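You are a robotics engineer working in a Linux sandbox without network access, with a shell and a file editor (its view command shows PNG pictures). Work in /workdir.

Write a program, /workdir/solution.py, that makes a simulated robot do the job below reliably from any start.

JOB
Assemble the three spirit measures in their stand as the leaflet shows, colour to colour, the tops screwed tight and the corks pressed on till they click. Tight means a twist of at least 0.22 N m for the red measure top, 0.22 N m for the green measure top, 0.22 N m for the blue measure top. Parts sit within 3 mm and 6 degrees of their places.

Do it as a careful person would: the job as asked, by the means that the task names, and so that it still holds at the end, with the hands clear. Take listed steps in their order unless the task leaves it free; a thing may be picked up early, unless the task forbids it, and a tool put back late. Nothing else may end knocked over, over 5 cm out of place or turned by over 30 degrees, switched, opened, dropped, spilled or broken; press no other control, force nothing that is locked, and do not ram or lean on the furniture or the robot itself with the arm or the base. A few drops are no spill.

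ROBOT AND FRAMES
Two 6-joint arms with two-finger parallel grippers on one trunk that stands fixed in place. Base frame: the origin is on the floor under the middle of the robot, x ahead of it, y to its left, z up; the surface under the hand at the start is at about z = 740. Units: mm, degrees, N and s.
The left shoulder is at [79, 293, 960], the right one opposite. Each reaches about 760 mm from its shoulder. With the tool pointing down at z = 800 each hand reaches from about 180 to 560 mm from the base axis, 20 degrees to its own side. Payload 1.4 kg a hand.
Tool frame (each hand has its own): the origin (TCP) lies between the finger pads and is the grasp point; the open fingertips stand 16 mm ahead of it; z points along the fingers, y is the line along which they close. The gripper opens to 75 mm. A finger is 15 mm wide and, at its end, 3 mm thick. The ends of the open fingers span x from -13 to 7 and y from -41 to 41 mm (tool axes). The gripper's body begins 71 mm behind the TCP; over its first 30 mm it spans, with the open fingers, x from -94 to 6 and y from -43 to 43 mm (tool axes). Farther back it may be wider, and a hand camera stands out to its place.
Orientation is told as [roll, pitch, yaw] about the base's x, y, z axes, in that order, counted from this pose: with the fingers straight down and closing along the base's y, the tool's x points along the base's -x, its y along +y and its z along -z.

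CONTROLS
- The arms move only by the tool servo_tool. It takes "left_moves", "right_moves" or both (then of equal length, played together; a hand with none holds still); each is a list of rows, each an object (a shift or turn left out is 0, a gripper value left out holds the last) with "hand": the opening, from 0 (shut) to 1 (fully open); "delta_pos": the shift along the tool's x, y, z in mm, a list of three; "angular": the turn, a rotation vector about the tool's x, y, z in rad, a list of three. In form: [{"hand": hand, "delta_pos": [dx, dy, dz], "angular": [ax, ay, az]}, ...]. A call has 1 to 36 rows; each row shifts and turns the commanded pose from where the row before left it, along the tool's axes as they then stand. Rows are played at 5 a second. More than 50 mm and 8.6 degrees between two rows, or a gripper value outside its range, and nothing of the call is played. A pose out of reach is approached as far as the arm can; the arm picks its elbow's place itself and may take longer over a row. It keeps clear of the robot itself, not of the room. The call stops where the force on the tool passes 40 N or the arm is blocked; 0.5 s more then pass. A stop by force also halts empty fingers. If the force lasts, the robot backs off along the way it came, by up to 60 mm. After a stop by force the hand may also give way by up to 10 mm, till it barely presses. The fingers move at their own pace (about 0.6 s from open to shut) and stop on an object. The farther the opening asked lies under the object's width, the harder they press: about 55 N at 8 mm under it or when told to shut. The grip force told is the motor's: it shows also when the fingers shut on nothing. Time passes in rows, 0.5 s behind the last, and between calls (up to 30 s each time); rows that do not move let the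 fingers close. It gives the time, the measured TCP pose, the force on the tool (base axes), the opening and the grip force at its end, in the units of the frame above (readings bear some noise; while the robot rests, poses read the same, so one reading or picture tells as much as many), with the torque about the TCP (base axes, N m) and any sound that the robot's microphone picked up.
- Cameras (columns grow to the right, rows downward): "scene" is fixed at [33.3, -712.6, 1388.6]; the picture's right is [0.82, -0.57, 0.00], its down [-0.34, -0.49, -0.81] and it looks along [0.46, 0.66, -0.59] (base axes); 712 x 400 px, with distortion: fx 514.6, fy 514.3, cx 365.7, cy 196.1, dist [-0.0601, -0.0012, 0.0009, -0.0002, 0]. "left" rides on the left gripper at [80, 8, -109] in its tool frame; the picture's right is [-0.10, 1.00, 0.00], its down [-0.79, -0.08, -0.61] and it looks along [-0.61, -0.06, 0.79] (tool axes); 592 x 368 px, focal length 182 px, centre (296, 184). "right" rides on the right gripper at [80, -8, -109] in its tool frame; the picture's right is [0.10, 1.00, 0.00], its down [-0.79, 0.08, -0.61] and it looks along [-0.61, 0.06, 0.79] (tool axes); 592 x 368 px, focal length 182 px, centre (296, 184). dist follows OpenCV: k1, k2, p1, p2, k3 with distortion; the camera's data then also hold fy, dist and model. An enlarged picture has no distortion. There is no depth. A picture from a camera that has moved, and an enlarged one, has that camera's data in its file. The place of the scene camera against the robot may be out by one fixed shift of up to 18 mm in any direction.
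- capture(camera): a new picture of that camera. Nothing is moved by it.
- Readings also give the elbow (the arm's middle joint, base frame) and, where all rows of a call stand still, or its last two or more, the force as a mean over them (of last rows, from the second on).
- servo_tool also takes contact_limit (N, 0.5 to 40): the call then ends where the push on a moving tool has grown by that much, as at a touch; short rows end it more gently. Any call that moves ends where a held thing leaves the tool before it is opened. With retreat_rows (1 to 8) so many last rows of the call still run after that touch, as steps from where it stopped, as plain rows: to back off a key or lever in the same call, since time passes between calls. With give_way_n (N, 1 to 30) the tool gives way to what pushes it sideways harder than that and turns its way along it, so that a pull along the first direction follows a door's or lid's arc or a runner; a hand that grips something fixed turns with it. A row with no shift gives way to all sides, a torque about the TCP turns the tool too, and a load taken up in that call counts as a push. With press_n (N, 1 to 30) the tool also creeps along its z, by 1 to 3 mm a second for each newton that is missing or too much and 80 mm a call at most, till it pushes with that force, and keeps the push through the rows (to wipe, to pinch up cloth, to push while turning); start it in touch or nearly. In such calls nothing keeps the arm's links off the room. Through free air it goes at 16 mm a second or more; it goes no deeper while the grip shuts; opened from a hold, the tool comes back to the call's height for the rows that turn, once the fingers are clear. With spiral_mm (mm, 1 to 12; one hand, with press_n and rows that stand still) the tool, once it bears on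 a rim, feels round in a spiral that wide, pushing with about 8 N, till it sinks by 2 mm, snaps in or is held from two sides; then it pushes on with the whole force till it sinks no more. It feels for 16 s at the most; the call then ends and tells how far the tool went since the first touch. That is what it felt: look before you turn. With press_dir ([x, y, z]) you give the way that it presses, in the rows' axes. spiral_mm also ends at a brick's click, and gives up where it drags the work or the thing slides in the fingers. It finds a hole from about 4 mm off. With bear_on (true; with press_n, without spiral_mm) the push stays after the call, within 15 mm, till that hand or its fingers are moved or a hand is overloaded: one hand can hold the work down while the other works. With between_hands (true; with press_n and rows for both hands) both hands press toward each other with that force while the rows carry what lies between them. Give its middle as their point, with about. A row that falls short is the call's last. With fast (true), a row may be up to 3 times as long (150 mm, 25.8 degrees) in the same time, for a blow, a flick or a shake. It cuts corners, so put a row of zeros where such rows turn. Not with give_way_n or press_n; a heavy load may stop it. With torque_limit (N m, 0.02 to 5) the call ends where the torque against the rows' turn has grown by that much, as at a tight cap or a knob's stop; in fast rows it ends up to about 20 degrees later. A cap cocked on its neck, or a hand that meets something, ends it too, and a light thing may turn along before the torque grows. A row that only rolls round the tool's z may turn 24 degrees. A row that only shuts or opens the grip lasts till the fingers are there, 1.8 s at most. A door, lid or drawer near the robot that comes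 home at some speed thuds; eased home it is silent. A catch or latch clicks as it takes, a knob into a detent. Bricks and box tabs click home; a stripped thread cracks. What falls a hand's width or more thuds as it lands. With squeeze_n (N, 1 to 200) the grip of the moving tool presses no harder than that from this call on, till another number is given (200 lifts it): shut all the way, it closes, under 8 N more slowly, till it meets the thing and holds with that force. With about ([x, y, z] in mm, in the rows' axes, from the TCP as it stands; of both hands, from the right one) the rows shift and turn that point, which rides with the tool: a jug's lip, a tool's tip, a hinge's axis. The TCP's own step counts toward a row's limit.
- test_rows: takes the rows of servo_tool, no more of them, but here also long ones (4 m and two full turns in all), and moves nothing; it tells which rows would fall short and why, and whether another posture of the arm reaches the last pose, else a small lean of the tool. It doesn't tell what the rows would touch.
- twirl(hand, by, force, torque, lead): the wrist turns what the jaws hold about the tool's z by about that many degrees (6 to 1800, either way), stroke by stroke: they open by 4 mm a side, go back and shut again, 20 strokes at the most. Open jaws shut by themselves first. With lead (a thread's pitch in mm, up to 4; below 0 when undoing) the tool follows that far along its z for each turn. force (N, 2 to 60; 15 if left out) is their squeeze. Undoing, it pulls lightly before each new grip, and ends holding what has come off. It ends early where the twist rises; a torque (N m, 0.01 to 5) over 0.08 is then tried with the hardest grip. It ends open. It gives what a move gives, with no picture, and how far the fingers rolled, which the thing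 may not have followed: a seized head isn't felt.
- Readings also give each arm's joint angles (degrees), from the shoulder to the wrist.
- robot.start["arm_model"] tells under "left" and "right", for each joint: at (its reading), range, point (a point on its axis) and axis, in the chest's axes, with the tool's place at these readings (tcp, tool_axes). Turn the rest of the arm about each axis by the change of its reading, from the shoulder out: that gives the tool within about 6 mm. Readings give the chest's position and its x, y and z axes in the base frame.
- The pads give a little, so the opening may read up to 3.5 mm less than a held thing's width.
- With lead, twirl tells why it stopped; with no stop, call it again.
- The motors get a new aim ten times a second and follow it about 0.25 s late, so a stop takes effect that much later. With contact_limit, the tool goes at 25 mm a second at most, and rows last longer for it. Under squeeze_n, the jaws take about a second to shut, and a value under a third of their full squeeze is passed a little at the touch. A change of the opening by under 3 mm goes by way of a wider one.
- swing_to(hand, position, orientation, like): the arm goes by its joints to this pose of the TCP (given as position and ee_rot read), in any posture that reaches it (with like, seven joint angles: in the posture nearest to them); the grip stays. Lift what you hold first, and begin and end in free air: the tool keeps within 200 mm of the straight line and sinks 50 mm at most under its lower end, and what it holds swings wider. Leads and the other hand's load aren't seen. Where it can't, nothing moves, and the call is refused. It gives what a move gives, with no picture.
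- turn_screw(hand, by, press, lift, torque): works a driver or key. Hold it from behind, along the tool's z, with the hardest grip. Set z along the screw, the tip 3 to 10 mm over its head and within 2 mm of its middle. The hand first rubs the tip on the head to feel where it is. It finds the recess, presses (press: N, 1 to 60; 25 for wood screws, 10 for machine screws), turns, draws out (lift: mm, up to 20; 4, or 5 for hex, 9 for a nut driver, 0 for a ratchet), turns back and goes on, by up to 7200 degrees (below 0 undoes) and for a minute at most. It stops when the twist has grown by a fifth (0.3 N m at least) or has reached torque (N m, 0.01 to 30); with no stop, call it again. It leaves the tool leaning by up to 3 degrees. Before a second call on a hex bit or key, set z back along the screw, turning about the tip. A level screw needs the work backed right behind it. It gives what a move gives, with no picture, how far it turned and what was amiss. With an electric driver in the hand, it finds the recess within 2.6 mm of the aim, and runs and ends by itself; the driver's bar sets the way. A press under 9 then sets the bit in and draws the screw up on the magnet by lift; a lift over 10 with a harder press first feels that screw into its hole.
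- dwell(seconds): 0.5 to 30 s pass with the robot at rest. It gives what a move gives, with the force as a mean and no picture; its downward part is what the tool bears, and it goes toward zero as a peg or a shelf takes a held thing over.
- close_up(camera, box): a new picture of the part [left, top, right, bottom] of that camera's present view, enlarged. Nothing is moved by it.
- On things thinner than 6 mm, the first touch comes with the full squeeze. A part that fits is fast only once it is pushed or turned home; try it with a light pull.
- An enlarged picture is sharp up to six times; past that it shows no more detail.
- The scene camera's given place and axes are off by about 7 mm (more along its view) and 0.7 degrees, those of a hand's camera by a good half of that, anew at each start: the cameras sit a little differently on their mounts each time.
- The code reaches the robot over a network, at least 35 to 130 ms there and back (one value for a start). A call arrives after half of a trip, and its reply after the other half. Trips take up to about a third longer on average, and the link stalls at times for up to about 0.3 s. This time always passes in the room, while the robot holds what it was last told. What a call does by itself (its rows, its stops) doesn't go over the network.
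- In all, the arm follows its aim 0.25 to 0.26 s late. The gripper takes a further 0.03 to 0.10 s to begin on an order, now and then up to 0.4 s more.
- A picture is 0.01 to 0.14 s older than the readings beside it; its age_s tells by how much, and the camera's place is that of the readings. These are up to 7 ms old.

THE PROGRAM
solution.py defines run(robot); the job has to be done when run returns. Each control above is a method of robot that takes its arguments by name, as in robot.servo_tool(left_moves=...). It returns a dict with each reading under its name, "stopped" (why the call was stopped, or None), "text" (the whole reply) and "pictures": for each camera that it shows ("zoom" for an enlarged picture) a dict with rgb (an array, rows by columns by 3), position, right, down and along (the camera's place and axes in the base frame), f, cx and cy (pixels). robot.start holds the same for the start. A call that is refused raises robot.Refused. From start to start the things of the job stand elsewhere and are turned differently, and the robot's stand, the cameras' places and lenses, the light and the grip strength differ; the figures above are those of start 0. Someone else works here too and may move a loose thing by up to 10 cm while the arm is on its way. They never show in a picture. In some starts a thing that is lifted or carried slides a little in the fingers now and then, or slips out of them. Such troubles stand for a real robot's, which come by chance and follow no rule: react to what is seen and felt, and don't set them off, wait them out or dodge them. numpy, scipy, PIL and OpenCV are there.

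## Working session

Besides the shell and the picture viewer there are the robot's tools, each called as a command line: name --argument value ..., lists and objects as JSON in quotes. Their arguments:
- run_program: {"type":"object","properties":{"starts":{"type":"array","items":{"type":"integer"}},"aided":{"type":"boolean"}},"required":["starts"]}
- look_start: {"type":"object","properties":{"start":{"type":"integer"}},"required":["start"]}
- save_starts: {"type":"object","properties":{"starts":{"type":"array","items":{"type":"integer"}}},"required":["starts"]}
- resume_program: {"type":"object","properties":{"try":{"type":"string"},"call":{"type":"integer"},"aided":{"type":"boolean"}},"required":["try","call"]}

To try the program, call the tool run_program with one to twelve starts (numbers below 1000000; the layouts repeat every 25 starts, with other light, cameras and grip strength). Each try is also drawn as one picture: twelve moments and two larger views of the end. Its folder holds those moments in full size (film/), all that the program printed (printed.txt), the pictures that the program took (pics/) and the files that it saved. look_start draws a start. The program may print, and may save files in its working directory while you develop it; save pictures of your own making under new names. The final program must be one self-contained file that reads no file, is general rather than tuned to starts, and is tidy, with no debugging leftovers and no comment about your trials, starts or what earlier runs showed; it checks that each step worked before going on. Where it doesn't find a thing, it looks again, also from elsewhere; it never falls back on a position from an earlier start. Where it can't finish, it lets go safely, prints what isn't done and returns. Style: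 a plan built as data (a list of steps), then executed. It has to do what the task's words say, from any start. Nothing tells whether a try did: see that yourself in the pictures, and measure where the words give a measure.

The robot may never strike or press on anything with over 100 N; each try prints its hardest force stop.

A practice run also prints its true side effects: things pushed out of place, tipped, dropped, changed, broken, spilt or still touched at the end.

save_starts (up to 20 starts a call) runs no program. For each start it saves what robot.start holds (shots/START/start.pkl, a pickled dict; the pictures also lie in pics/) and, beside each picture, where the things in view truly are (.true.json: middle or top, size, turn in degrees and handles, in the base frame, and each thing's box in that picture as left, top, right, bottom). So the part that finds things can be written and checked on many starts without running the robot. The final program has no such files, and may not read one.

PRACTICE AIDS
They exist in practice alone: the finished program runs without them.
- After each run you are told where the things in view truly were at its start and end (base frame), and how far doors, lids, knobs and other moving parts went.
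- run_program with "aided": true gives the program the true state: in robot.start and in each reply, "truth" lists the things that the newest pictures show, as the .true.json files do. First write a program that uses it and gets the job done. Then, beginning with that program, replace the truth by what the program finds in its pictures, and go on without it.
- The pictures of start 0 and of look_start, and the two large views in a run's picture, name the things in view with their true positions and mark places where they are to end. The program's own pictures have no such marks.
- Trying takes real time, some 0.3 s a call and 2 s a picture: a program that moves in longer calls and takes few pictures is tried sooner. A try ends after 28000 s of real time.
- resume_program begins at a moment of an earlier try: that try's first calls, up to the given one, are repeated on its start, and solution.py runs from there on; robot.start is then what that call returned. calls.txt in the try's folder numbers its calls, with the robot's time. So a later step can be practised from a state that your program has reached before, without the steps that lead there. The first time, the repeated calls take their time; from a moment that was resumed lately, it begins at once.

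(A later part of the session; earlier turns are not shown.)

```bash
cd /workdir; cat dev/i_job.py dev/k_fit.py
```

```text
# ---------------------------------------------------------------- looking and moving about
class Crew:
    """Both arms in the room: how they get about, and what they find out by looking."""

    def __init__(self, robot):
        self.robot, self.room = robot, Room()
        self.arms = {side: Arm(robot, side) for side in SIGN}
        self.active = None

    def nearer(self, point):
        return self.arms['left' if point[1] > 0 else 'right']

    def other(self, arm):
        return self.arms['left' if arm.side == 'right' else 'right']

    def go(self, arm, goal, gap=None):
        """Takes the arm to a pose through free air, the other arm having made way; opens the fingers to gap."""
        if self.active not in (None, arm):
            idle, self.active = self.active, None
            self.go(idle, parking(idle.side))
        self.active = arm
        if gap:
            arm.grip(gap)
        path = route(arm, goal, self.room.obstacles())
        if path is None:
            raise Stuck('there is no free way for the arm')
        stopped = arm.follow(path)
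        if stopped:
            raise Stuck(f'the arm was stopped ({stopped})')
        if arm.adrift:
            arm.swing(arm.joints(goal))

    def shift(self, arm, goal, speed, **options):
        """Moves the tool in a straight line."""
        if goal is None or not arm.reaches(goal.R, goal.t, -1):
            raise Stuck('the place is out of reach')
        stopped = arm.move(goal, speed, **options)
        if stopped:
            raise Stuck(f'the arm was stopped ({stopped})')

    def look(self, arm, points, without=(), margin=3.0):
        view = arm.look(points, margin)
        view.screens += self.room.screens(without)
        if arm.held and arm.held not in without and arm.held.kind != 'glass':
            view.screens.append((arm.held.shape, arm.tool() * arm.grasp))
        return view

    def watch(self, arm, points, distances, shun=(), leans=(2, 14, 27, 40)):
        """Brings the hand's camera to where it shows the points, away from the places to shun."""
        poses = vantages(arm, points.mean(0), self.room.obstacles(), distances, leans, above=(15, 25, 35))
        hand, best, least = hand_shape(arm.gap)[1], None, np.inf
        for pose in [arm.tool()] + poses:
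            view = View(np.zeros((368, 592, 3), np.uint8), pose * arm.mount, 181.5, 296, 184, [(hand, pose)])
            unseen = 1 - np.mean(view.inside(view.project(points), 12) & ~view.hidden(points))
            sight, q = points.mean(0) - view.pose.t, arm.joints(pose)
            cost = 12 * unseen + 0.25 * np.abs(q - arm.q).max() + 3 * max(np.linalg.norm(sight) / max(distances) - 1, 0)
            cost += 4 * max(unit(sight)[2] + 0.72, 0) + 3 * max(0.8 - unit(sight) @ view.pose.axis, 0)
            cost += sum(2 * max(1 - np.linalg.norm(view.pose.t - eye) / 160, 0) for eye in shun)
            if cost < least:
                best, least = pose, cost
        if np.linalg.norm(best.t - arm.tool().t) > 1 or self.active is not arm:
            self.go(arm, best)

    def calibrate(self):
        """Finds the stand, and measures against it how each arm and its camera are really set."""
        calibration = Calibration(self.arms)
        for arm in self.arms.values():
            arm.swing(arm.joints(parking(arm.side)))
        for arm in self.arms.values():
            stand, eyes = calibration.stand, []
            while len(eyes) < 6 and not stand:
                middle = np.array([545.0, 0.0, TABLE])
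                self.watch(arm, middle + block(60, 190, 0, 1), (360, 420), eyes)
                eyes.append(arm.camera().t)
                stand, self.room.labels = find_labels(arm.look(middle + block(90, 300, 0, 1)), TABLE) or (None, None)
            if not stand:
                raise Stuck('the stand was not found')
            poses = vantages(arm, stand.t, self.room.obstacles(), (240, 290, 340, 400), (2, 14, 27, 40, 50))
            angles, visited, good = np.array([arm.joints(pose) for pose in poses]), [], 0
            while len(visited) < 12 and (good < 6 or arm.side not in calibration.seen_mounts):
                apart = [np.linalg.norm(angles - angles[i], axis=1) for i in visited]
                visited.append(int(np.argmax(np.min(apart, 0) if visited else [pose.t[2] for pose in poses])))
                self.go(arm, poses[visited[-1]])
                if arm.side not in calibration.seen_mounts:
                    calibration.add_fingers(arm)
                view, fit = see_stand(arm, calibration.stand or stand, 8 if good else 22)
                P('  stand sup %.2f' % fit.support, fit.pose.t - (calibration.stand or stand).t) #D
                if fit.support > 0.55:
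                    calibration.add(arm, view, fit)
                    good += 1
            if good < 3:
                raise Stuck('the stand was not seen clearly')
        self.room.stand = calibration.stand
        P('cal', calibration.x[:4], calibration.x[4:16], calibration.x[16:], arm.reply['clock']) #D
        LOG.append(('cal', [(a, b, c.R, c.t, d) for a, b, c, d in calibration.sightings], calibration.seen_mounts, calibration.x)) #D

    def find_leaflet(self):
        for arm in (self.active, self.other(self.active)):
            points = np.array([760.0, self.room.stand.t[1], TABLE]) + block(60, 240, 0, 250)
            self.watch(arm, points, (430, 500, 560), leans=(40, 52, 64))
            self.room.leaflet = find_leaflet(self.look(arm, points + block(30, 90, 0, 0)))
            P('leaflet', self.room.leaflet and (self.room.leaflet.t, rotlog(self.room.leaflet.R))) #D
            if self.room.leaflet:
                return

    def vacant(self, pose, part):
        """Whether a part could lie here, given the other things."""
        middle = pose(UP * part.height / 2)
        others = [other for other in self.room.placed([part]) if other.place == 'table']
        return all(np.linalg.norm((other.pose(UP * other.height / 2) - middle)[:2]) > 20 for other in others)

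    def look_closer(self, arm, part, pose, fallen):
        """Fits a part in an enlarged picture. Gives the fit and how much support it has to spare; below 0 it is none."""
        close = self.look(arm, pose(part.block()), [part], 5)
        if part.kind == 'body' and pose.axis[2] > 0.9:
            pose = turn_foot(close, part, pose)
        fit = locate(close, part.shape, pose, FALLEN_ANYHOW if fallen else ON_TABLE, 6)
        P('  scan', part, fit.pose.t, 'sup %.2f' % fit.support, fit.count, seen_colour(close, part.shape, fit.pose), fit.pose.axis) #D
        if fallen: LOG.append(('see', part.kind, part.colour, 'scan', pack(close), fit.pose.R, fit.pose.t, pose.R, pose.t, arm.gap, arm.tool().R, arm.tool().t, arm.side, arm.bent(), fit.support, arm.reply['clock'])) #D
        genuine = fit.count > 50 and seen_colour(close, part.shape, fit.pose) == part.shape.colour
        return fit, fit.support - LEAST_SUPPORT[part.kind] if genuine else -1

    def scan(self, arm, area, wanted, fallen):
        """Looks for the wanted parts in an area of the table; a doubtful find is looked at again from another side."""
        middle, half = area.mean(0), (area[1] - area[0]) / 2
        view = self.look(arm, np.r_[middle, TABLE] + block(*half + 20, 0, 60), wanted)
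        cells, found, doubtful = busy_cells(view, area), [], []
        if fallen: LOG.append(('area', [(p.kind, p.colour) for p in wanted], pack(view), area, arm.gap, arm.tool().R, arm.tool().t, arm.reply['clock'])) #D

        def missing(like, pose):
            alike = (part for part in wanted if part is like or part.kind == like.kind == 'spool')
            return next((part for part in alike if part.place == 'unknown' and self.vacant(pose, part)), None)

        for part in {part.shape.colour and part or part.kind: part for part in wanted}.values():
            where = cells if part.kind in ('spool', 'glass') else coloured_cells(view, cells, part.colour)
            for fit in sightings(view, part, where, part.stances() if fallen else [Pose()]):
                if fit.support > (0.45 if part.kind == 'spool' else 0.28):
                    found.append((fit.support * fit.count ** 0.4, part, fit.pose))
        for _, like, pose in sorted(found, key=lambda find: -find[0]):
            part = missing(like, pose)
            if part and seen_colour(view, part.shape, pose) in (part.shape.colour, None):
                fit, spare = self.look_closer(arm, part, pose, fallen)
                if spare > BEYOND_DOUBT:
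                    part.found_at(fit.pose)
                elif spare > 0:
                    doubtful.append((spare, like, fit.pose))
        for _, like, pose in sorted(doubtful, key=lambda find: -find[0])[:4]:
            part = missing(like, pose)
            if part:
                self.watch(arm, pose(part.block()), (220, 270), [view.pose.t])
                fit, spare = self.look_closer(arm, part, pose, fallen)
                P('   again %.2f' % spare, fit.pose.t - pose.t) #D
                if spare > BEYOND_DOUBT / 2 and np.linalg.norm(fit.pose.t - pose.t) < 9:
                    part.found_at(fit.pose)

    def search(self, parts, area=WORK_AREA, rounds=3, fallen=False):
        """Looks over an area for parts whose place is unknown, from other sides with each round."""
        eyes = {}
        for turn in range(rounds):
            for k, piece in enumerate(tiles(area)):
                wanted = [part for part in parts if part.place == 'unknown']
                if not wanted:
                    return
                middle = np.r_[piece.mean(0), TABLE]
                arm = self.nearer(middle)
                arm = self.other(arm) if turn == 1 and abs(middle[1]) < 150 else arm
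                self.watch(arm, middle + block(*(piece[1] - piece[0]) / 2, 0, 40), (330, 400, 470), eyes.get(k, ()))
                eyes.setdefault(k, []).append(arm.camera().t)
                self.scan(arm, piece, wanted, fallen)

    def survey(self):
        self.calibrate()
        self.find_leaflet()
        self.search(list(self.room.parts.values()))
        self.room.surveyed = True


# ---------------------------------------------------------------- putting the measures together
AIM_WITHIN = {'body': 0.7, 'spool': 0.4, 'glass': 0.8, 'top': 0.4, 'cork': 0.5}
CHAMFER = {'body': 2.2, 'spool': 1.2, 'glass': 2.0, 'top': 1.2, 'cork': 1.5}      # how deep the way in is narrowest
RESTS_OVER = {'top': 4.2, 'cork': 2.5}       # above home, before it is screwed or pressed
SETTLES = {'body': 4.0, 'spool': 4.0, 'glass': 1.8}      # from so high above home it goes down by itself
BIASES = (0.0, -0.7, 0.7, 0.0, -1.4, 1.4)    # where to try along the line of sight, which a picture tells least well
IN_STAND = (4, 4, 3, 0.5, 0.5, 2)
TIGHT = 0.42                                 # N m beyond the joints' friction; 0.22 is asked for


class Fitter(Handler):
    """Puts the parts in place, screws the tops and presses the corks."""

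    def __init__(self, robot):
        super().__init__(robot)
        self.base = Pose()                   # the frame of the measure worked on, as it was last seen
        self.rod_offset = np.zeros(3)        # of the rod's tip from the axis of the glass round it

    def see_pocket(self, arm, colour):
        pocket = self.room.pocket(colour)
        view = self.look(arm, pocket(block(45, 50, -5, 12)))
        view.screens = [screen for screen in view.screens if screen[0] is not STAND]
        fit = locate(view, STAND, self.room.stand, (4, 4, 3, 0.5, 0.5, 1), 6)
        P('   stand sup %.2f' % fit.support, fit.pose.t - self.room.stand.t, np.degrees(rotlog(fit.pose.R @ self.room.stand.R.T))) #D
        if fit.support < SEEN:
            raise Stuck('the stand is not seen')
        return fit.pose * self.room.stand.inv() * pocket

    def see_base(self, arm, part):
        """The frame of the part's measure, on the floor of its pocket, as told by what the part goes onto."""
        if part.kind == 'body':
            return self.see_pocket(arm, part.colour)
        under = self.room.parts[{'top': 'glass', 'cork': 'top'}.get(part.kind, 'body'), part.colour]
        if part.kind == 'glass':      # the glass hides much of the body, so the stand has to tell how far off it is
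            inside = upright(self.room.pocket(part.colour).inv() * under.pose)
            expected = self.see_pocket(arm, part.colour) * Pose(inside.R, inside.t * [0.7, 0.7, 0])
            fit = self.see(arm, under, expected, (1.5, 1.5, 0.02, 0.3, 0.3, 2), 3, [(10, BOSS + 5)])
        else:
            spans = [(15, BOSS + 5), (under.height - 25, np.inf)] if part.kind == 'spool' else [(0, np.inf)]
            fit = self.see(arm, under, under.pose, IN_STAND, 7, spans)
        if fit.support < SEEN:
            raise Stuck(f'the {under} is not seen in its place')
        return fit.pose.nudged(self.rod_offset * (part.kind == 'top')) * Pose(t=-UP * seat(under)[0])

    def see_rod(self, arm, top):
        """The glass has some play round the rod, so the rod's tip is looked for by itself."""
        self.rod_offset = np.zeros(3)
        expected = self.see_base(arm, top) * Pose(t=UP * seat(top)[1])
        view = self.look(arm, expected(block(6, 6, -9, 1)), self.room.measure(top.colour)[:3])
        fit = locate(view, ROD_TIP, expected, (1.2, 1.2, 0.02, 0.1, 0.1, 0.1), 3)
        P('   rod sup %.2f' % fit.support, fit.count, fit.pose.t - expected.t, 'ray', unit(expected.t - view.pose.t)) #D
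        LOG.append(('rod', pack(view), fit.pose.R, fit.pose.t, expected.t)) #D
        if fit.support > SEEN:
            self.rod_offset = fit.pose.t - expected.t

    def see_both(self, arm):
        """The frame of the held part's measure, and the part's own pose."""
        now = self.see_held(arm)
        self.base = self.see_base(arm, arm.held)
        return self.base, now

    def line_up(self, arm, like, bias):
        """Brings the held part to just above where a dip of the shoulder takes it in. Gives the measure's frame."""
        part, within = arm.held, AIM_WITHIN[arm.held.kind]
        for attempt in range(7):
            base, now = self.see_both(arm)
            base, slant = base.nudged(bias * unit(now.t - arm.camera().t)), arm.slant(now.t)
            goal = self.tool_for(arm, base * Pose(t=UP * seat(part)[1]), like).nudged(CHAMFER[part.kind] * np.r_[slant, 0])
            place = goal * arm.grasp
            shift, turn = place.t - now.t, np.degrees(np.linalg.norm(rotlog(place.R @ now.R.T)))
            miss = np.linalg.norm(shift[:2] - slant * shift[2])
            P('  align', shift[:2] - slant * shift[2], 'gap %.1f' % -shift[2], np.degrees(rotlog(place.R @ now.R.T))) #D
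            gone_in = shift[2] > 1.7 and np.linalg.norm(shift[:2]) < 2.5 and part.kind != 'body'
            if gone_in or (miss < within * (1 + 0.15 * attempt) and -7 < shift[2] < -0.5 and turn < 2.2 + 0.1 * attempt):
                return base
            hover = 4.0 * np.r_[slant, 1]
            if np.linalg.norm(shift + hover) > 5 or turn > 3:
                self.shift(arm, goal.nudged(hover + UP), 40)
            elif shift[2] > -0.5:
                arm.dip(-4, now.t)
            slack = (0.5 * within, 1.8, 1.0, 1.0 if part.kind == 'body' else 5.0)
            arm.settle(goal.nudged(hover), place.t + hover, slack, 12, slant, place.t[2])
        raise Stuck(f'the {part} could not be lined up')

    def height(self, arm):
        base, now = self.see_both(arm)
        P('  at', base.inv()(now.t) - UP * seat(arm.held)[0], 'tilt %.1f' % angle_between(base.axis, now.axis), 'F', arm.reply[arm.side + '_contact_force']) #D
        return base.inv()(now.t)[2]

    def insert(self, arm, like):
        """Tries the held part on, lightly, till it is seen to have gone in and down."""
        part, entry = arm.held, seat(arm.held)[1]
        inside = -0.6 if part.kind == 'body' else -1.7
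        untried, tried = list(BIASES), []
        while untried and len(tried) < 8:
            tried.append(untried.pop(0))
            base = self.line_up(arm, like, tried[-1])
            point = (arm.tool() * arm.grasp).t
            arm.dip(max(base.inv()(point)[2] - entry + 6, 1), point)
            over = self.height(arm) - entry
            if inside < over < -0.9:
                arm.dip(7, point)
                over = self.height(arm) - entry
            P('  DIP', part.kind, 'bias %.1f over %.1f' % (tried[-1], over), 'IN' if over < inside else 'MISS') #D
            if over >= inside:
                arm.dip(-5, point)
            elif self.lower(arm, base, like):
                return
            else:
                P('  NOT DOWN') #D
                self.shift(arm, self.tool_for(arm, base * Pose(t=UP * (entry + 5)), like), 30)
            told = max(over / unit(point - arm.camera().t)[2], -2.5)      # a touch too high tells the bias
            if over > 0.3 and min(abs(told - bias) for bias in tried) > 0.5:
                untried.insert(0, told)
        raise Stuck(f'the {part} does not go in')

    def lower(self, arm, base, like):
        """Takes the held part straight down, pressing a little more each time. Whether it got there."""
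        part = arm.held
        rest = seat(part)[0] + RESTS_OVER.get(part.kind, 0)
        for deeper in (0.5, 2, 4, 7):
            if deeper > 0.5 or base.inv()((arm.tool() * arm.grasp).t)[2] > rest + 1.5:
                self.shift(arm, self.tool_for(arm, base * Pose(t=UP * (rest - deeper)), like), 30, free=False)
            over = self.height(arm) - rest
            if over < 1.3:
                break
        return over < SETTLES.get(part.kind, 1.3)

    def press(self, arm):
        """Pushes the held cork down, a little harder each time, till it clicks."""
        q = arm.links.copy()
        for push in (3, 5, 7, 10, 13, 16):
            if 'snap' not in arm.heard:
                arm.play([q + arm.friction.lag(q, 0) + arm.strain(q, arm.grasp.t, push)] * 4)
                P('  press', push, rd(arm)) #D
        arm.relax()
        if 'snap' not in arm.heard and self.height(arm) > seat(arm.held)[0] + 0.7:
            raise Stuck(f'the {arm.held} does not click')

    def sits(self, arm, part, slack=0.0):
        """Whether a part is seen in its place; notes its pose."""
        fit = self.see(arm, part, part.pose, (3, 3, 3, 2, 2, 3), 6, [(0, BOSS + 5 if part.kind == 'body' else np.inf)])
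        if fit.support < SEEN:
            return False
        inside = self.see_base(arm, part).inv() * fit.pose
        off, tilt = inside.t - UP * seat(part)[0], angle_between(inside.axis, UP)
        P('  SITS', part, off, 'tilt %.1f' % tilt) #D
        part.pose = self.room.pocket(part.colour) * inside
        highest = 1.6 + slack + RESTS_OVER['top'] * (part.kind == 'top')
        return np.linalg.norm(off[:2]) < 3 + slack and -2 - slack < off[2] < highest and tilt < 3.5

    def fit(self, kind, colour):
        part = self.room.parts[kind, colour]
        if part.place == 'stand':
            if self.sits_from_afar(part):
                return
            part.place = 'table'
        arm = self.fetch(part)
        P('FIT', part, arm.reply['clock']) #D
        like = self.planner.fitting_pose(arm)
        part.failed.append(like)
        self.go(arm, like.nudged(UP * (seat(part)[2] - seat(part)[0])))
        arm.heard.clear()
        if kind == 'top':
            self.see_rod(arm, part)
        if kind == 'glass':
            self.shift(arm, self.tool_for(arm, self.see_both(arm)[0] * Pose(t=UP * (BOSS + HOVER)), like), 50)
        self.insert(arm, like)
        if kind == 'cork':
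            self.press(arm)
        part.failed.pop()
        self.let_go(arm, 'stand')
        sits = self.sits(arm, part)
        self.withdraw(arm, part)
        if not sits:
            raise Stuck(f'the {part} does not sit in its place')

    def sits_from_afar(self, part, slack=0.5):
        arm, eyes = self.nearer(part.pose.t), []
        for _ in range(3):
            self.watch(arm, part.pose(part.block(0, 50)), (190, 230), eyes, (14, 27, 40))
            eyes.append(arm.camera().t)
            if self.sits(arm, part, slack):
                return True
        return False

    def see_top(self, arm, top):
        """Notes where the top stands; gives the gap between it and its glass."""
        fit = self.see(arm, top, top.pose, (4, 4, 3, 1, 1, 3), 7)
        if fit.support < SEEN or angle_between(fit.pose.axis, UP) > 5:
            raise Stuck(f'the {top} is not seen upright in its place')
        top.pose = Pose(t=fit.pose.t)
        return self.see_base(arm, top).inv()(fit.pose.t)[2] - seat(top)[0]

    def arc(self, arm, start, axis, degrees, sink=0.0):
        """The joint path that turns the tool clockwise about an upright axis."""
        shares = eased(int(abs(degrees) / 7.5) + 1)
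        return [arm.joints(start.nudged(-UP * sink * share, -UP * np.radians(degrees * share), axis)) for share in shares]

    def tighten(self, arm, top, degrees, idle):
        """Turns on in small steps and feels for the twist. Gives the twist beyond the idle readings."""
        start, angle, twist = arm.tool(), 0.0, 0.0
        while angle < degrees and twist < TIGHT:
            angle += 9.0 if twist < 0.1 else 3.0
            arm.follow(self.arc(arm, start, top.pose.t, angle, 1.0)[-1:], 2, False)
            twist = arm.twist() - (np.median(idle) if idle else 0.15)
            idle += [arm.twist()] if twist < 0.08 else []
            P('    turn %.0f twist %.2f' % (angle, twist), rd(arm)) #D
            if arm.reply['stopped']:
                break
        return twist

    def screw(self, colour):
        """Screws a top down stroke by stroke: with a light grip while it runs free, with a firm one at the end."""
        top = self.room.parts['top', colour]
        arm, hold, first, last = self.planner.screwing(top)
        P('SCREW', colour, arm.side, 'lean %.0f' % np.degrees(np.arccos(-hold.pose.axis[2])), first, last, arm.reply['clock']) #D
        stroke, run, idle, twists = first - last, 0.0, [], []

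        def grip_at(heading):
            return Pose(t=top.pose.t) * turned(heading) * hold.pose

        self.go(arm, grip_at(first).nudged(UP * 40), hold.width + 16)
        self.see_top(arm, top)
        self.shift(arm, grip_at(first), 60)
        while max(twists, default=0) < TIGHT and sum(twist > 0.3 for twist in twists) < 3:
            gap = self.see_top(arm, top)
            P('  STROKE run %.0f gap %.2f' % (run, gap), grip_at(first).t - arm.tool().t) #D
            if run > 2600:
                raise Stuck(f'the {top} does not get tight')
            if np.linalg.norm(grip_at(first)(PAD) - arm.tool()(PAD)) > 1.2:
                arm.settle(grip_at(first), grip_at(first)(PAD), (0.6, 0.8, 1.0, 3.0), 4)
            near = gap < 1.4 or run > 780
            arm.grip(0, squeeze_n=50 if near else 6)
            arm.wait(3)
            if not arm.grips(hold.width):
                raise Stuck(f'the fingers missed the {top}')
            if near:
                twists.append(self.tighten(arm, top, stroke, idle))
            else:
                arm.follow(self.arc(arm, arm.tool(), top.pose.t, stroke, 1.3), free=False)
                idle.append(arm.twist())
                P('    end', rd(arm)) #D
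            run += stroke
            arm.grip(hold.width + 16)
            if arm.adrift:
                arm.swing(arm.q)
            done = np.degrees(rotlog(grip_at(first).R @ arm.tool().R.T)[2])
            arm.follow(self.arc(arm, grip_at(first - done), top.pose.t, -done))
        gap = self.see_top(arm, top)
        P('  TIGHT', twists, 'gap %.2f' % gap) #D
        self.withdraw(arm, top)
        if gap > 1.2:
            raise Stuck(f'the {top} has jammed before it was down')
```

```bash
cd /workdir; cat dev/h_plan.py dev/e_room.py
```

```text
# ---------------------------------------------------------------- choosing grips and places
HEADINGS = np.arange(0.0, 360.0, 7.5)
FITTING_LEANS = (16, 22, 28, 34, 40, 46)
STYLES = ('low', 'high', 'tip', 'girth')
CARRYING = ([(lean, 'low') for lean in (-30, -20, -10, 0, 10, 20, 30, 38, 46)] + [(lean, 'high') for lean in (46, 51, 56, 61)]
            + [(lean, 'tip') for lean in (52, 57, 62, 67)])
RIGHTING = [(lean, style) for lean in (40, 48, 56, 64, 72, 80, 88, 96) for style in ('low', 'high')]
SLANTING = [(lean, 'tip', s * roll) for lean, roll in ((58, 15), (60, 24), (64, 24)) for s in (1, -1)]
ANY_WAY = [(s * lean, 'girth') for lean in range(40, 181, 14) for s in (1, -1)]
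SAFE_TILT = {'body': 12, 'spool': 28, 'glass': 16, 'top': 40, 'cork': 28}      # from which a part falls back upright
HOVER = 14.0
GOOD_MERIT = 5.0


def turned(degrees):
    return Pose(rot(2, np.radians(degrees)))


class Hold:
    """The tool's pose in a part's frame, and the part's width between the fingers."""

    def __init__(self, pose, width):
        self.pose, self.width = pose, width

    def from_heading(self, index):
        return Hold(turned(HEADINGS[index]) * self.pose, self.width)


def hold_on(part, lean, style='low', roll=0.0):
    """A grip across the part, the fingers leaning from its axis.

    The higher styles reach farther; 'tip' uses the very fingertips, and 'girth' the part's widest place.
    """
    h, R = part.height, tool_rot(0, lean, roll)
    level, width = {'body': ((BOSS + 9, 7.7), (h - 24, 7.7), (h - 16, 7.7), (33, 41.8)),
                    'spool': ((7, 15), (10, 15), (12.5, 15), (3, 21)),
                    'glass': ((h - 22, 40), (h - 16, 40), (h - 12, 40), (h / 2, 40)),
                    'top': ((3, 43), (DISC + 3, 16), (DISC + 7, 16), (7, 43)),
                    'cork': ((8.5, 25.5), (14, 24.6), (18.5, 24), (3, 31))}[part.kind][STYLES.index(style)]
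    pad = PAD + [0, 0, 4.5 * (style == 'tip')]
    lowest_corner = 0 if style == 'girth' else (16 - pad[2]) * R[2, 2] - 7 * abs(R[2, 0])
    return Hold(Pose(R, UP * (level - lowest_corner) - R @ pad), width)


def slanting_pinch(lean, roll):
    """A hold on a top's spout with the hand rolled, which reaches farthest; the lower finger is just over the disc."""
    R, gap = tool_rot(0, lean, roll), 28.0
    corner = R @ [7, -gap / 2 * np.sign(R[2, 1]), 16]
    return Hold(Pose(R, [2, -11.5 * np.sign(R[1, 0]), DISC + 4.5] - corner), gap - 22)


def standing(part, hold):
    """How a part held like this is set on the table: upright, or tilted just enough for the hand to stay clear."""
    balls = hand_points('left', hold.width + 16)
    balls = balls[balls[:, 3] > 0]
    back = np.cross(UP, hold.pose.axis)
    for tilt in range(0, SAFE_TILT[part.kind] + 1, 4):
        stance = part.resting(rotvec(np.radians(tilt) * back / max(np.linalg.norm(back), 1e-6)))
        if ((stance * hold.pose)(balls[:, :3])[:, 2] - balls[:, 3]).min() > 8:
            return stance
    return None


def seat(part):
    """Heights of the part's underside in its measure: at home, where it has to find its way in, and clear above."""
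    h = GLASS[part.colour]
    tip = h + ROD_OVER
    return {'body': (0, RIM - FLOOR, RIM - FLOOR + HOVER), 'spool': (BOSS, tip, tip + HOVER),
            'glass': (CUP, BOSS, tip + HOVER), 'top': (CUP + h, tip, tip + 2 * HOVER),
            'cork': (CUP + h + DISC, CUP + h + 34, CUP + h + 34 + HOVER)}[part.kind]


def merit(arm, R, t, lift, balls, obstacles, least_slack=4.0):
    """How well the arm can stand at these tool poses and rise from them; below zero it cannot."""
    q, slack = ik(arm.side, t, R)
    score = 0.6 * np.minimum(np.minimum(slack - least_slack, ik(arm.side, t + UP * lift, R)[1] - 4), 26)
    good = np.flatnonzero(score > 0)
    for height in np.linspace(0, lift, int(lift / 30) + 2):
        clear = obstacles.clearance(balls, R[good], t[good] + UP * height)
        score[good] = np.minimum(score[good], np.minimum(clear - 4, 10 + 0.3 * np.minimum(clear - 14, 18)))
        good = good[score[good] > 0]
    sight = PAD + np.outer([0.2, 0.35, 0.5, 0.65, 0.8], arm.mount.t - PAD)
    in_view = obstacles.distance(np.einsum('nij,kj->nki', R[good], sight) + t[good, None]).min(1)
    score[good] *= np.clip(0.6 + in_view / 50, 0.45, 1) * (1 - (q[good, 4] ** 2 + 0.5 * q[good, 5] ** 2) / 12)
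    return score


def grip_merits(arm, pose, holds, lift, obstacles, least_slack=4.0):
    """The merit of each hold (rows) from each heading (columns) on a part at this pose."""
    turns = pose.R @ rot(2, np.radians(HEADINGS))
    return np.array([merit(arm, turns @ hold.pose.R, turns @ hold.pose.t + pose.t, lift,
                           hand_points(arm.side, hold.width + 22), obstacles, least_slack) for hold in holds])


def best_pair(taking, putting, turns):
    """The grip that serves best at both ends if the part is turned by so many headings: merit, row, column, turn."""
    both = np.array([[taking, np.roll(putting, -turn, 1)] for turn in turns])
    scores = np.where(both.min(1) > 0, 0.7 * both.min(1) + 0.3 * both.mean(1), -1)
    k, row, column = np.unravel_index(np.argmax(scores), scores.shape)
    return scores[k, row, column], row, column, turns[k]


class Move:
    """What to do with a part ('pick', 'stage' or 'drag'), with which arm and hold, and where on the table it is to end."""

    def __init__(self, merit, action=None, part=None, arm=None, hold=None, target=None):
        self.merit, self.action, self.part, self.arm, self.hold, self.target = merit, action, part, arm, hold, target


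class Planner:
    """Works out how a part gets to its measure: with one grip or, failing that, by way of a free spot."""

    def __init__(self, arms, room):
        self.arms, self.room = arms, room

    def beneath(self, part, pose):
        """The part, and the measure that it is in or on at this pose."""
        own = [other for colour in COLOURS if np.linalg.norm((self.room.pocket(colour).t - pose.t)[:2]) < 12
               for other in self.room.measure(colour) if other.place == 'stand']
        return [part] + own

    def rise(self, part, pose):
        """How far the hand must rise from its grip to be clear above the part, and the part above its measure."""
        over_part = pose(part.block())[:, 2].max() - pose(hold_on(part, 0).pose(PAD))[2] + 22
        pocket = self.room.pocket(part.colour).t
        over_measure = pocket[2] + seat(part)[2] - pose.t[2] if np.linalg.norm((pocket - pose.t)[:2]) < 40 else 0
        return max(over_part, over_measure, 40.0)

    def merits(self, arm, part, pose, holds, without=(), finished=False):
        """The merits of holds on a part; one that is seen at about the table's height is taken to rest on it."""
        above = part.lowest(pose) - TABLE
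        pose = pose.nudged(-UP * above * (above < 4))
        obstacles = self.room.obstacles([*self.beneath(part, pose), *without], finished)
        merits = grip_merits(arm, pose, holds, self.rise(part, pose), obstacles)
        for tried in part.failed:
            if np.linalg.norm((tried.t - pose(holds[0].pose.t))[:2]) < 40:
                R = np.array([pose.R @ rot(2, np.radians(HEADINGS)) @ hold.pose.R for hold in holds])
                apart = np.degrees(np.arccos(np.clip(((R * tried.R).sum((2, 3)) - 1) / 2, -1, 1)))
                merits *= np.clip(0.4 + apart / 50, 0.4, 1)
        return merits

    def taking(self, part, pose, ways, **options):
        """For each arm: the arm, those of these holds with which the part can be stood down again, and their merits."""
        holds = [hold for hold in (hold_on(part, *way) for way in ways) if standing(part, hold)]
        return [(arm, holds, self.merits(arm, part, pose, holds, **options)) for arm in self.arms.values()]

    def fitting_merits(self, arm, part, holds):
        """The merits at the part's seat; the camera sees best from the stand's front, and not too flatly."""
        home = self.room.pocket(part.colour) * Pose(t=UP * seat(part)[0])
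        backs = np.array([home.R @ rot(2, np.radians(HEADINGS)) @ hold.pose.R[:, 0] for hold in holds])
        facing = -unit(backs[..., :2]) @ self.room.stand.R[:2, 0]
        leans = np.degrees(np.arccos([-hold.pose.axis[2] for hold in holds]))[:, None]
        return self.merits(arm, part, home, holds) * np.clip(0.45 + 0.75 * facing, 0.3, 1) * np.minimum(1.34 - 0.012 * leans, 1)

    def fitting_turns(self, part):
        return range(0, len(HEADINGS), len(HEADINGS) // 2 if part.kind == 'body' else 1)

    def fitting_pose(self, arm):
        """The best pose of the tool with the part that it holds at home; None if there is none."""
        part, hold = arm.held, Hold(arm.grasp.inv(), arm.width)
        merits = self.fitting_merits(arm, part, [hold])[0]
        best = max(self.fitting_turns(part), key=lambda turn: merits[turn])
        home = self.room.pocket(part.colour) * Pose(t=UP * seat(part)[0])
        return home * turned(HEADINGS[best]) * hold.pose if merits[best] > 0 else None

    def direct(self, part):
        holds, best = [hold_on(part, lean) for lean in FITTING_LEANS], Move(-1)
        for arm in self.arms.values():
            score, row, column, _ = best_pair(self.merits(arm, part, part.pose, holds), self.fitting_merits(arm, part, holds),
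                                              self.fitting_turns(part))
            if score > best.merit:
                best = Move(score, 'pick', part, arm, holds[row].from_heading(column))
        return best

    def free_spots(self, part, arms, count=6):
        """Places on the table, well clear of all else, that lie handy for these arms."""
        spots = np.array([(x, y, TABLE) for x in range(280, 500, 20) for y in range(-460, 461, 20)], float)
        free = self.room.obstacles([part]).distance(spots + 2 * UP) - part.radius
        costs = sum(np.abs(np.linalg.norm((spots - shoulder(arm.side))[:, :2], axis=1) - 400) for arm in arms) / len(arms)
        costs = costs - 3 * np.minimum(free, 80) + 1e3 * (free < 30)
        chosen = []
        for i in np.argsort(costs):
            if costs[i] < 500 and len(chosen) < count and all(np.linalg.norm(spots[i] - spot) > 50 for spot in chosen):
                chosen.append(spots[i])
        return chosen

    def staged(self, part, options):
        """The best move to a free spot from which the part can go to its measure; options: (arm, holds, merits)."""
        holds, best = [hold_on(part, lean) for lean in FITTING_LEANS], Move(-1)
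        fitting = {arm: self.fitting_merits(arm, part, holds) for arm in self.arms.values()}
        fitter = max(fitting, key=lambda arm: np.sort(fitting[arm], None)[-12:].sum())
        for arm, carrying, taking in options:
            rows = np.flatnonzero(taking.max(1) > max(best.merit, 0))
            carrying, taking = [carrying[row] for row in rows], taking[rows]
            stances = [standing(part, hold) for hold in carrying]
            for spot in self.free_spots(part, [arm, fitter]) if carrying and all(stances) else ():
                put_holds = [Hold(stance * hold.pose, hold.width) for stance, hold in zip(stances, carrying)]
                putting = self.merits(arm, part, Pose(t=spot), put_holds)
                retaking = self.merits(fitter, part, Pose(t=spot), holds)
                for turn in range(len(HEADINGS)):
                    first, row, column, _ = best_pair(taking, putting, [turn])
                    if first > best.merit:
                        second = best_pair(np.roll(retaking, -turn, 1), fitting[fitter], self.fitting_turns(part))[0]
                        score = min(first, second) * (0.9 + 0.1 * max(first, second) / 16)
                        if score > best.merit:
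                            heading = turned(HEADINGS[column])
                            target = Pose(t=spot) * turned(HEADINGS[turn]) * heading * stances[row] * heading.inv()
                            best = Move(score, 'stage', part, arm, carrying[row].from_heading(column), target)
        return best

    def laid_down(self, arm):
        """The best move that lays the held part on its side so that it can be stood up with the next grip."""
        part, best = arm.held, Move(-1)
        tilt, turn = np.radians(FALLEN[part.kind][0])
        for spot, heading in itertools.product(self.free_spots(part, [arm], 3), range(0, 360, 30)):
            options = [part.resting(tool_rot(heading, lean) @ arm.grasp.R).nudged(spot) for lean in range(-30, 51, 10)]
            for pose in sorted(options, key=lambda pose: abs(np.arccos(pose.axis[2]) - tilt))[:4]:
                put = self.merits(arm, part, pose, [Hold(arm.grasp.inv(), arm.width)])[0, 0]
                if put > max(best.merit, 0) and abs(np.arccos(pose.axis[2]) - tilt) < 0.75:
                    R = rot(2, np.arctan2(pose.axis[1], pose.axis[0])) @ rot(1, tilt) @ rot(2, turn)
                    again = max(merits.max() for _, _, merits in self.taking(part, part.resting(R).nudged(spot), RIGHTING))
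                    best = max(best, Move(min(put, again), 'stage', part, arm, None, pose), key=lambda move: move.merit)
                    break
        return best

    def putting_down(self, arm):
        """The pose in which the held part is best left on the table."""
        part, hold = arm.held, Hold(arm.grasp.inv(), arm.width)
        move = self.staged(part, [(arm, [hold], 20.0 * (HEADINGS == 0)[None])])
        move = move if move.merit > 0 else self.laid_down(arm)
        if move.merit <= 0:
            raise Stuck(f'there is no place to set the {part} down')
        return move.target

    def taking_merit(self, part, **options):
        ways = CARRYING if part.pose.axis[2] > 0.9 else RIGHTING
        return max(merits.max() for _, _, merits in self.taking(part, part.pose, ways, **options))

    def dragged(self, top):
        """The best move that slides a far top nearer; the less the hand is rolled, the better it holds."""
        arm = min(self.arms.values(), key=lambda arm: np.linalg.norm(shoulder(arm.side) - top.pose.t))
        inward, others = unit((shoulder(arm.side) - top.pose.t) * [1, 1, 0]), self.room.obstacles([top])
        way = max([d for d in (20, 35, 50) if others.distance(top.pose.t + d * inward + 2 * UP) > top.radius + 8], default=0)
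        target, best = top.pose.nudged(way * inward), Move(-1)
        for roll in (30, 35, 40, 44, 48, 52) if way else ():
            holds = [slanting_pinch(lean, s * roll) for lean in range(56, 74, 2) for s in (1, -1)]
            merits = np.minimum(self.merits(arm, top, top.pose, holds), self.merits(arm, top, target, holds))
            row, column = np.unravel_index(np.argmax(merits), merits.shape)
            if merits[row, column] > best.merit and best.merit < 0.8:
                best = Move(merits[row, column], 'drag', top, arm, holds[row].from_heading(column), target)
        return best

    def to_free_spot(self, part):
        """The best way to a free spot. A far part is dragged or taken slantwise; a fallen one is stood up or turned."""
        if part.pose.axis[2] > 0.9:
            best = self.staged(part, self.taking(part, part.pose, CARRYING))
            far = min(np.linalg.norm((part.pose.t - shoulder(side))[:2]) for side in self.arms) > 690
            if far and best.merit < 2:
                other = self.dragged(part) if part.kind == 'top' else self.staged(part, self.taking(part, part.pose, SLANTING))
                return other if other.merit > best.merit else best
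            return best
        best, holds = self.staged(part, self.taking(part, part.pose, RIGHTING)), [hold_on(part, *way) for way in ANY_WAY]
        for arm in self.arms.values() if best.merit < 2.5 else ():
            merits = 0.4 * self.merits(arm, part, part.pose, holds)
            row, column = np.unravel_index(np.argmax(merits), merits.shape)
            if merits[row, column] > best.merit * (1 + 9 * part.staged):
                best = Move(merits[row, column], 'stage', part, arm, holds[row].from_heading(column))
        return best

    def next_move(self, part, staged=False):
        """What to take next for this part's sake: the part itself, or a neighbour that is in the way."""
        best = Move(-1) if staged or part.pose.axis[2] < 0.9 else self.direct(part)
        if best.merit < (0.5 if part.staged else GOOD_MERIT):
            move = self.to_free_spot(part)
            best = move if move.merit > best.merit + 2 * (best.merit > 0.5) else best
        others = [other for other in self.room.placed([part]) if other.place == 'table'] if best.merit < 1 else []
        for other in sorted(others, key=lambda other: np.linalg.norm(other.pose.t - part.pose.t))[:5]:
            if self.taking_merit(part, without=[other]) > max(best.merit, 0) + 1.5:
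                move = self.to_free_spot(other)
                if move.merit > 0:
                    return move
        if best.merit <= 0:
            raise Stuck(f'the {part} cannot be reached')
        return best

    def screwing(self, top):
        """The arm, hold and two headings for the longest easy stroke on a top."""
        holds, best = [hold_on(top, lean) for lean in (22, 26, 30, 35, 40, 45, 50)], (0,)
        obstacles = self.room.obstacles(self.beneath(top, top.pose))
        for arm in self.arms.values():
            merits = grip_merits(arm, Pose(t=top.pose.t), holds, 40, obstacles, 22)
            merits *= np.array([1, 1, 1, 0.94, 0.86, 0.76, 0.64])[:, None]
            for steps in (5, 7, 9, 11):
                least = np.min([np.roll(merits, -k, 1) for k in range(steps + 1)], 0)
                row, column = np.unravel_index(np.argmax(least), least.shape)
                if least[row, column] * steps > best[0]:
                    best = least[row, column] * steps, arm, holds[row], HEADINGS[column] + 7.5 * steps, HEADINGS[column]
        if not best[0]:
            raise Stuck(f'there is no room to turn the {top}')
        return best[1:]


# ---------------------------------------------------------------- the room: what is where, and ways through it
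TABLE = 740.0
PLINTH = (Pose(t=[0, 0, 700]), np.array([160.0, 440.0, 195.0]))
WORK_AREA = np.array([[170.0, -660.0], [860.0, 660.0]])


class Stuck(Exception):
    """A step could not be done this way."""


def bearing(side, point):
    """The heading from an arm's shoulder to a point, in degrees."""
    d = point - shoulder(side)
    return np.degrees(np.arctan2(d[..., 1], d[..., 0]))


def stacked(poses):
    return np.array([pose.R for pose in poses]), np.array([pose.t for pose in poses])


class Obstacles:
    """Upright cylinders (x, y, radius, top) and boxes (pose, half sizes) on the table."""

    def __init__(self, cylinders, boxes):
        self.cylinders, self.boxes = np.array(cylinders, float).reshape(-1, 4), list(boxes)

    def distance(self, points):
        x, y, z = np.moveaxis(points, -1, 0)
        nearest = np.full(x.shape, 1e3)
        for cx, cy, r, top in self.cylinders:
            out, above = np.hypot(x - cx, y - cy) - r, z - top
            nearest = np.minimum(nearest, np.where((out > 0) & (above > 0), np.hypot(out, above), np.maximum(out, above)))
        for pose, half in self.boxes:
            d = np.abs((points - pose.t) @ pose.R) - half
            nearest = np.minimum(nearest, np.linalg.norm(np.maximum(d, 0), axis=-1) + np.minimum(d.max(-1), 0))
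        return nearest

    def clearance(self, balls, R, t):
        """For each pose the least distance of the balls from the obstacles; bare points may go close to the table."""
        points = np.einsum('nij,kj->nki', R, balls[:, :3]) + t[:, None]
        over_table = points[..., 2] - TABLE + 20 * (balls[:, 3] <= 1) * (points[..., 2] > TABLE - 2)
        return (np.minimum(self.distance(points), over_table) - balls[:, 3]).min(1)


class Room:
    """The stand, the leaflet and the parts, as far as they have been seen."""

    def __init__(self):
        self.stand, self.labels, self.leaflet = None, COLOURS, None
        self.parts = {(kind, colour): Part(kind, colour) for kind in KINDS for colour in COLOURS}
        self.surveyed = False

    def pocket(self, colour):
        return self.stand * Pose(rot(2, np.pi / 2), [0, PITCH * (1 - self.labels.index(colour)), FLOOR])

    def measure(self, colour):
        return [self.parts[kind, colour] for kind in KINDS]

    def placed(self, without=()):
        return [part for part in self.parts.values() if part.place in ('table', 'stand') and part not in without]

    def leaflet_box(self):
        """The sheet and its prop; till it has been seen, all the room where it might stand."""
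        slope = Pose(rot(1, SHEET[2])) * Pose(t=[60, 0, SHEET[1] / 2])
        half = np.array([60, SHEET[0] if self.leaflet else 500, SHEET[1] / 2])
        return (self.leaflet or Pose(t=[660, 0, TABLE])) * slope, half

    def obstacles(self, without=(), finished=False):
        """What is in the way; with finished, as if the three measures were complete."""
        boxes, cylinders = [PLINTH], [(*shoulder(side)[:2], 58, 1010) for side in SIGN]
        if not self.surveyed:
            boxes.append((Pose(t=[600, 0, TABLE]), np.array([400.0, 900.0, 118.0])))
        boxes.append(self.leaflet_box())
        if self.stand:
            boxes.append((self.stand * Pose(t=[-8.4, 0, 0]), np.array([44, 162, FLOOR])))
            boxes.append((self.stand, np.array([21.75, PITCH + 34.8, RIM])))
        for part in self.placed(without):
            for r, z0, z1 in part.solids():
                ends = part.pose([[0, 0, z] for z in np.linspace(z0, z1, 1 + int((z1 - z0) * (1 - part.pose.axis[2] ** 2) / 8))])
                top = part.pose([[0, 0, z0], [0, 0, z1]])[:, 2].max() + r * np.hypot(*part.pose.axis[:2])
                cylinders += [(x, y, r, top) for x, y, _ in ends]
        for colour in COLOURS if finished else ():
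            x, y, z = self.pocket(colour).t + [0, 0, CUP + GLASS[colour] + DISC]
            cylinders += [(x, y, 22, z), (x, y, 14, z + 28)]
        return Obstacles(cylinders, boxes)

    def screens(self, without=()):
        """What hides things from a camera; a glass does, but for the things that are to be seen inside it."""
        inside = {part.colour for part in without if part.place != 'table'}
        opaque = [(part.shape, part.pose) for part in self.placed(without) if part.kind != 'glass' or part.colour not in inside]
        if self.leaflet:
            pose, half = self.leaflet_box()
            opaque.append((Shape(hulls=[box_planes(-half, half)]), pose))
        return opaque + ([(STAND, self.stand)] if self.stand else [])


def raised(arm, pose, level):
    """The pose lifted to a level, and drawn in or leaned as far as the arm's reach asks for."""
    pose = pose.nudged(UP * max(level - pose.t[2], 0))
    inward = unit((shoulder(arm.side) - pose.t) * [1, 1, 0])
    for k in range(14):
        for lean in (0, 1):
            option = pose.nudged(inward * 10 * k, np.cross(UP, inward) * np.radians(2.0 * k * lean))
            if arm.reaches(option.R, option.t):
                return option
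    return None


def route(arm, goal, obstacles):
    """A joint path from where the arm is to a pose, up and over whatever lies between; None if there is none."""
    start, balls = arm.tool(), arm.balls()
    ends = obstacles.clearance(balls, *stacked([start, goal]))
    best, best_margin = None, -4.0
    for level in [0, *np.arange(min(start.t[2], goal.t[2]) + 25, 1080, 25)]:
        a, b = raised(arm, start, level), raised(arm, goal, level)
        if a is None or b is None:
            continue
        qa, qb = arm.joints(a), arm.joints(b)
        n = int(max(np.linalg.norm(b.t - a.t) / 34, np.degrees(np.abs(qb - qa).max()) / 6)) + 1
        across = [qa + (qb - qa) * share for share in eased(n)]
        path = (arm.line(a, 150, start) if a.t[2] > start.t[2] + 1 else []) + across
        path += arm.line(goal, 150, b) if b.t[2] > goal.t[2] + 1 else []
        checked = np.vstack([path, (np.array(path) + np.vstack([arm.joints(start), *path[:-1]])) / 2])
        R, t = stacked([arm.pose_at(q) for q in checked])
        from_ends = [np.linalg.norm((t - end.t)[:, :2], axis=1) for end in (start, goal)]
        needed = np.minimum(24, np.minimum(*(clear - 2 + 0.3 * far for clear, far in zip(ends, from_ends))))
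        margin = (obstacles.clearance(balls, R, t) - needed).min()
        if margin > best_margin and arm.reaches(R, t, 0).all():
            best, best_margin = path, margin
        if best_margin >= 0:
            break
    return best


def vantages(arm, target, obstacles, distances, leans=(2, 14, 27, 40), turns=(0, -25, 25, -50, 50), above=(14, 25)):
    """Tool poses in free air from which the hand's camera shows the target clear of the fingers."""
    poses = []
    for distance, lean, turn, angle in itertools.product(distances, leans, turns, above):
        R = tool_rot(bearing(arm.side, target) + turn, lean)
        ray = R @ arm.mount.R @ [0, -np.sin(np.radians(angle)), np.cos(np.radians(angle))]
        poses.append(Pose(R, target - distance * ray - R @ arm.mount.t))
    R, t = stacked(poses)
    good = np.flatnonzero(arm.reaches(R, t, 10))
    return [poses[i] for i in good[obstacles.clearance(arm.balls(), R[good], t[good]) > 22]]
```

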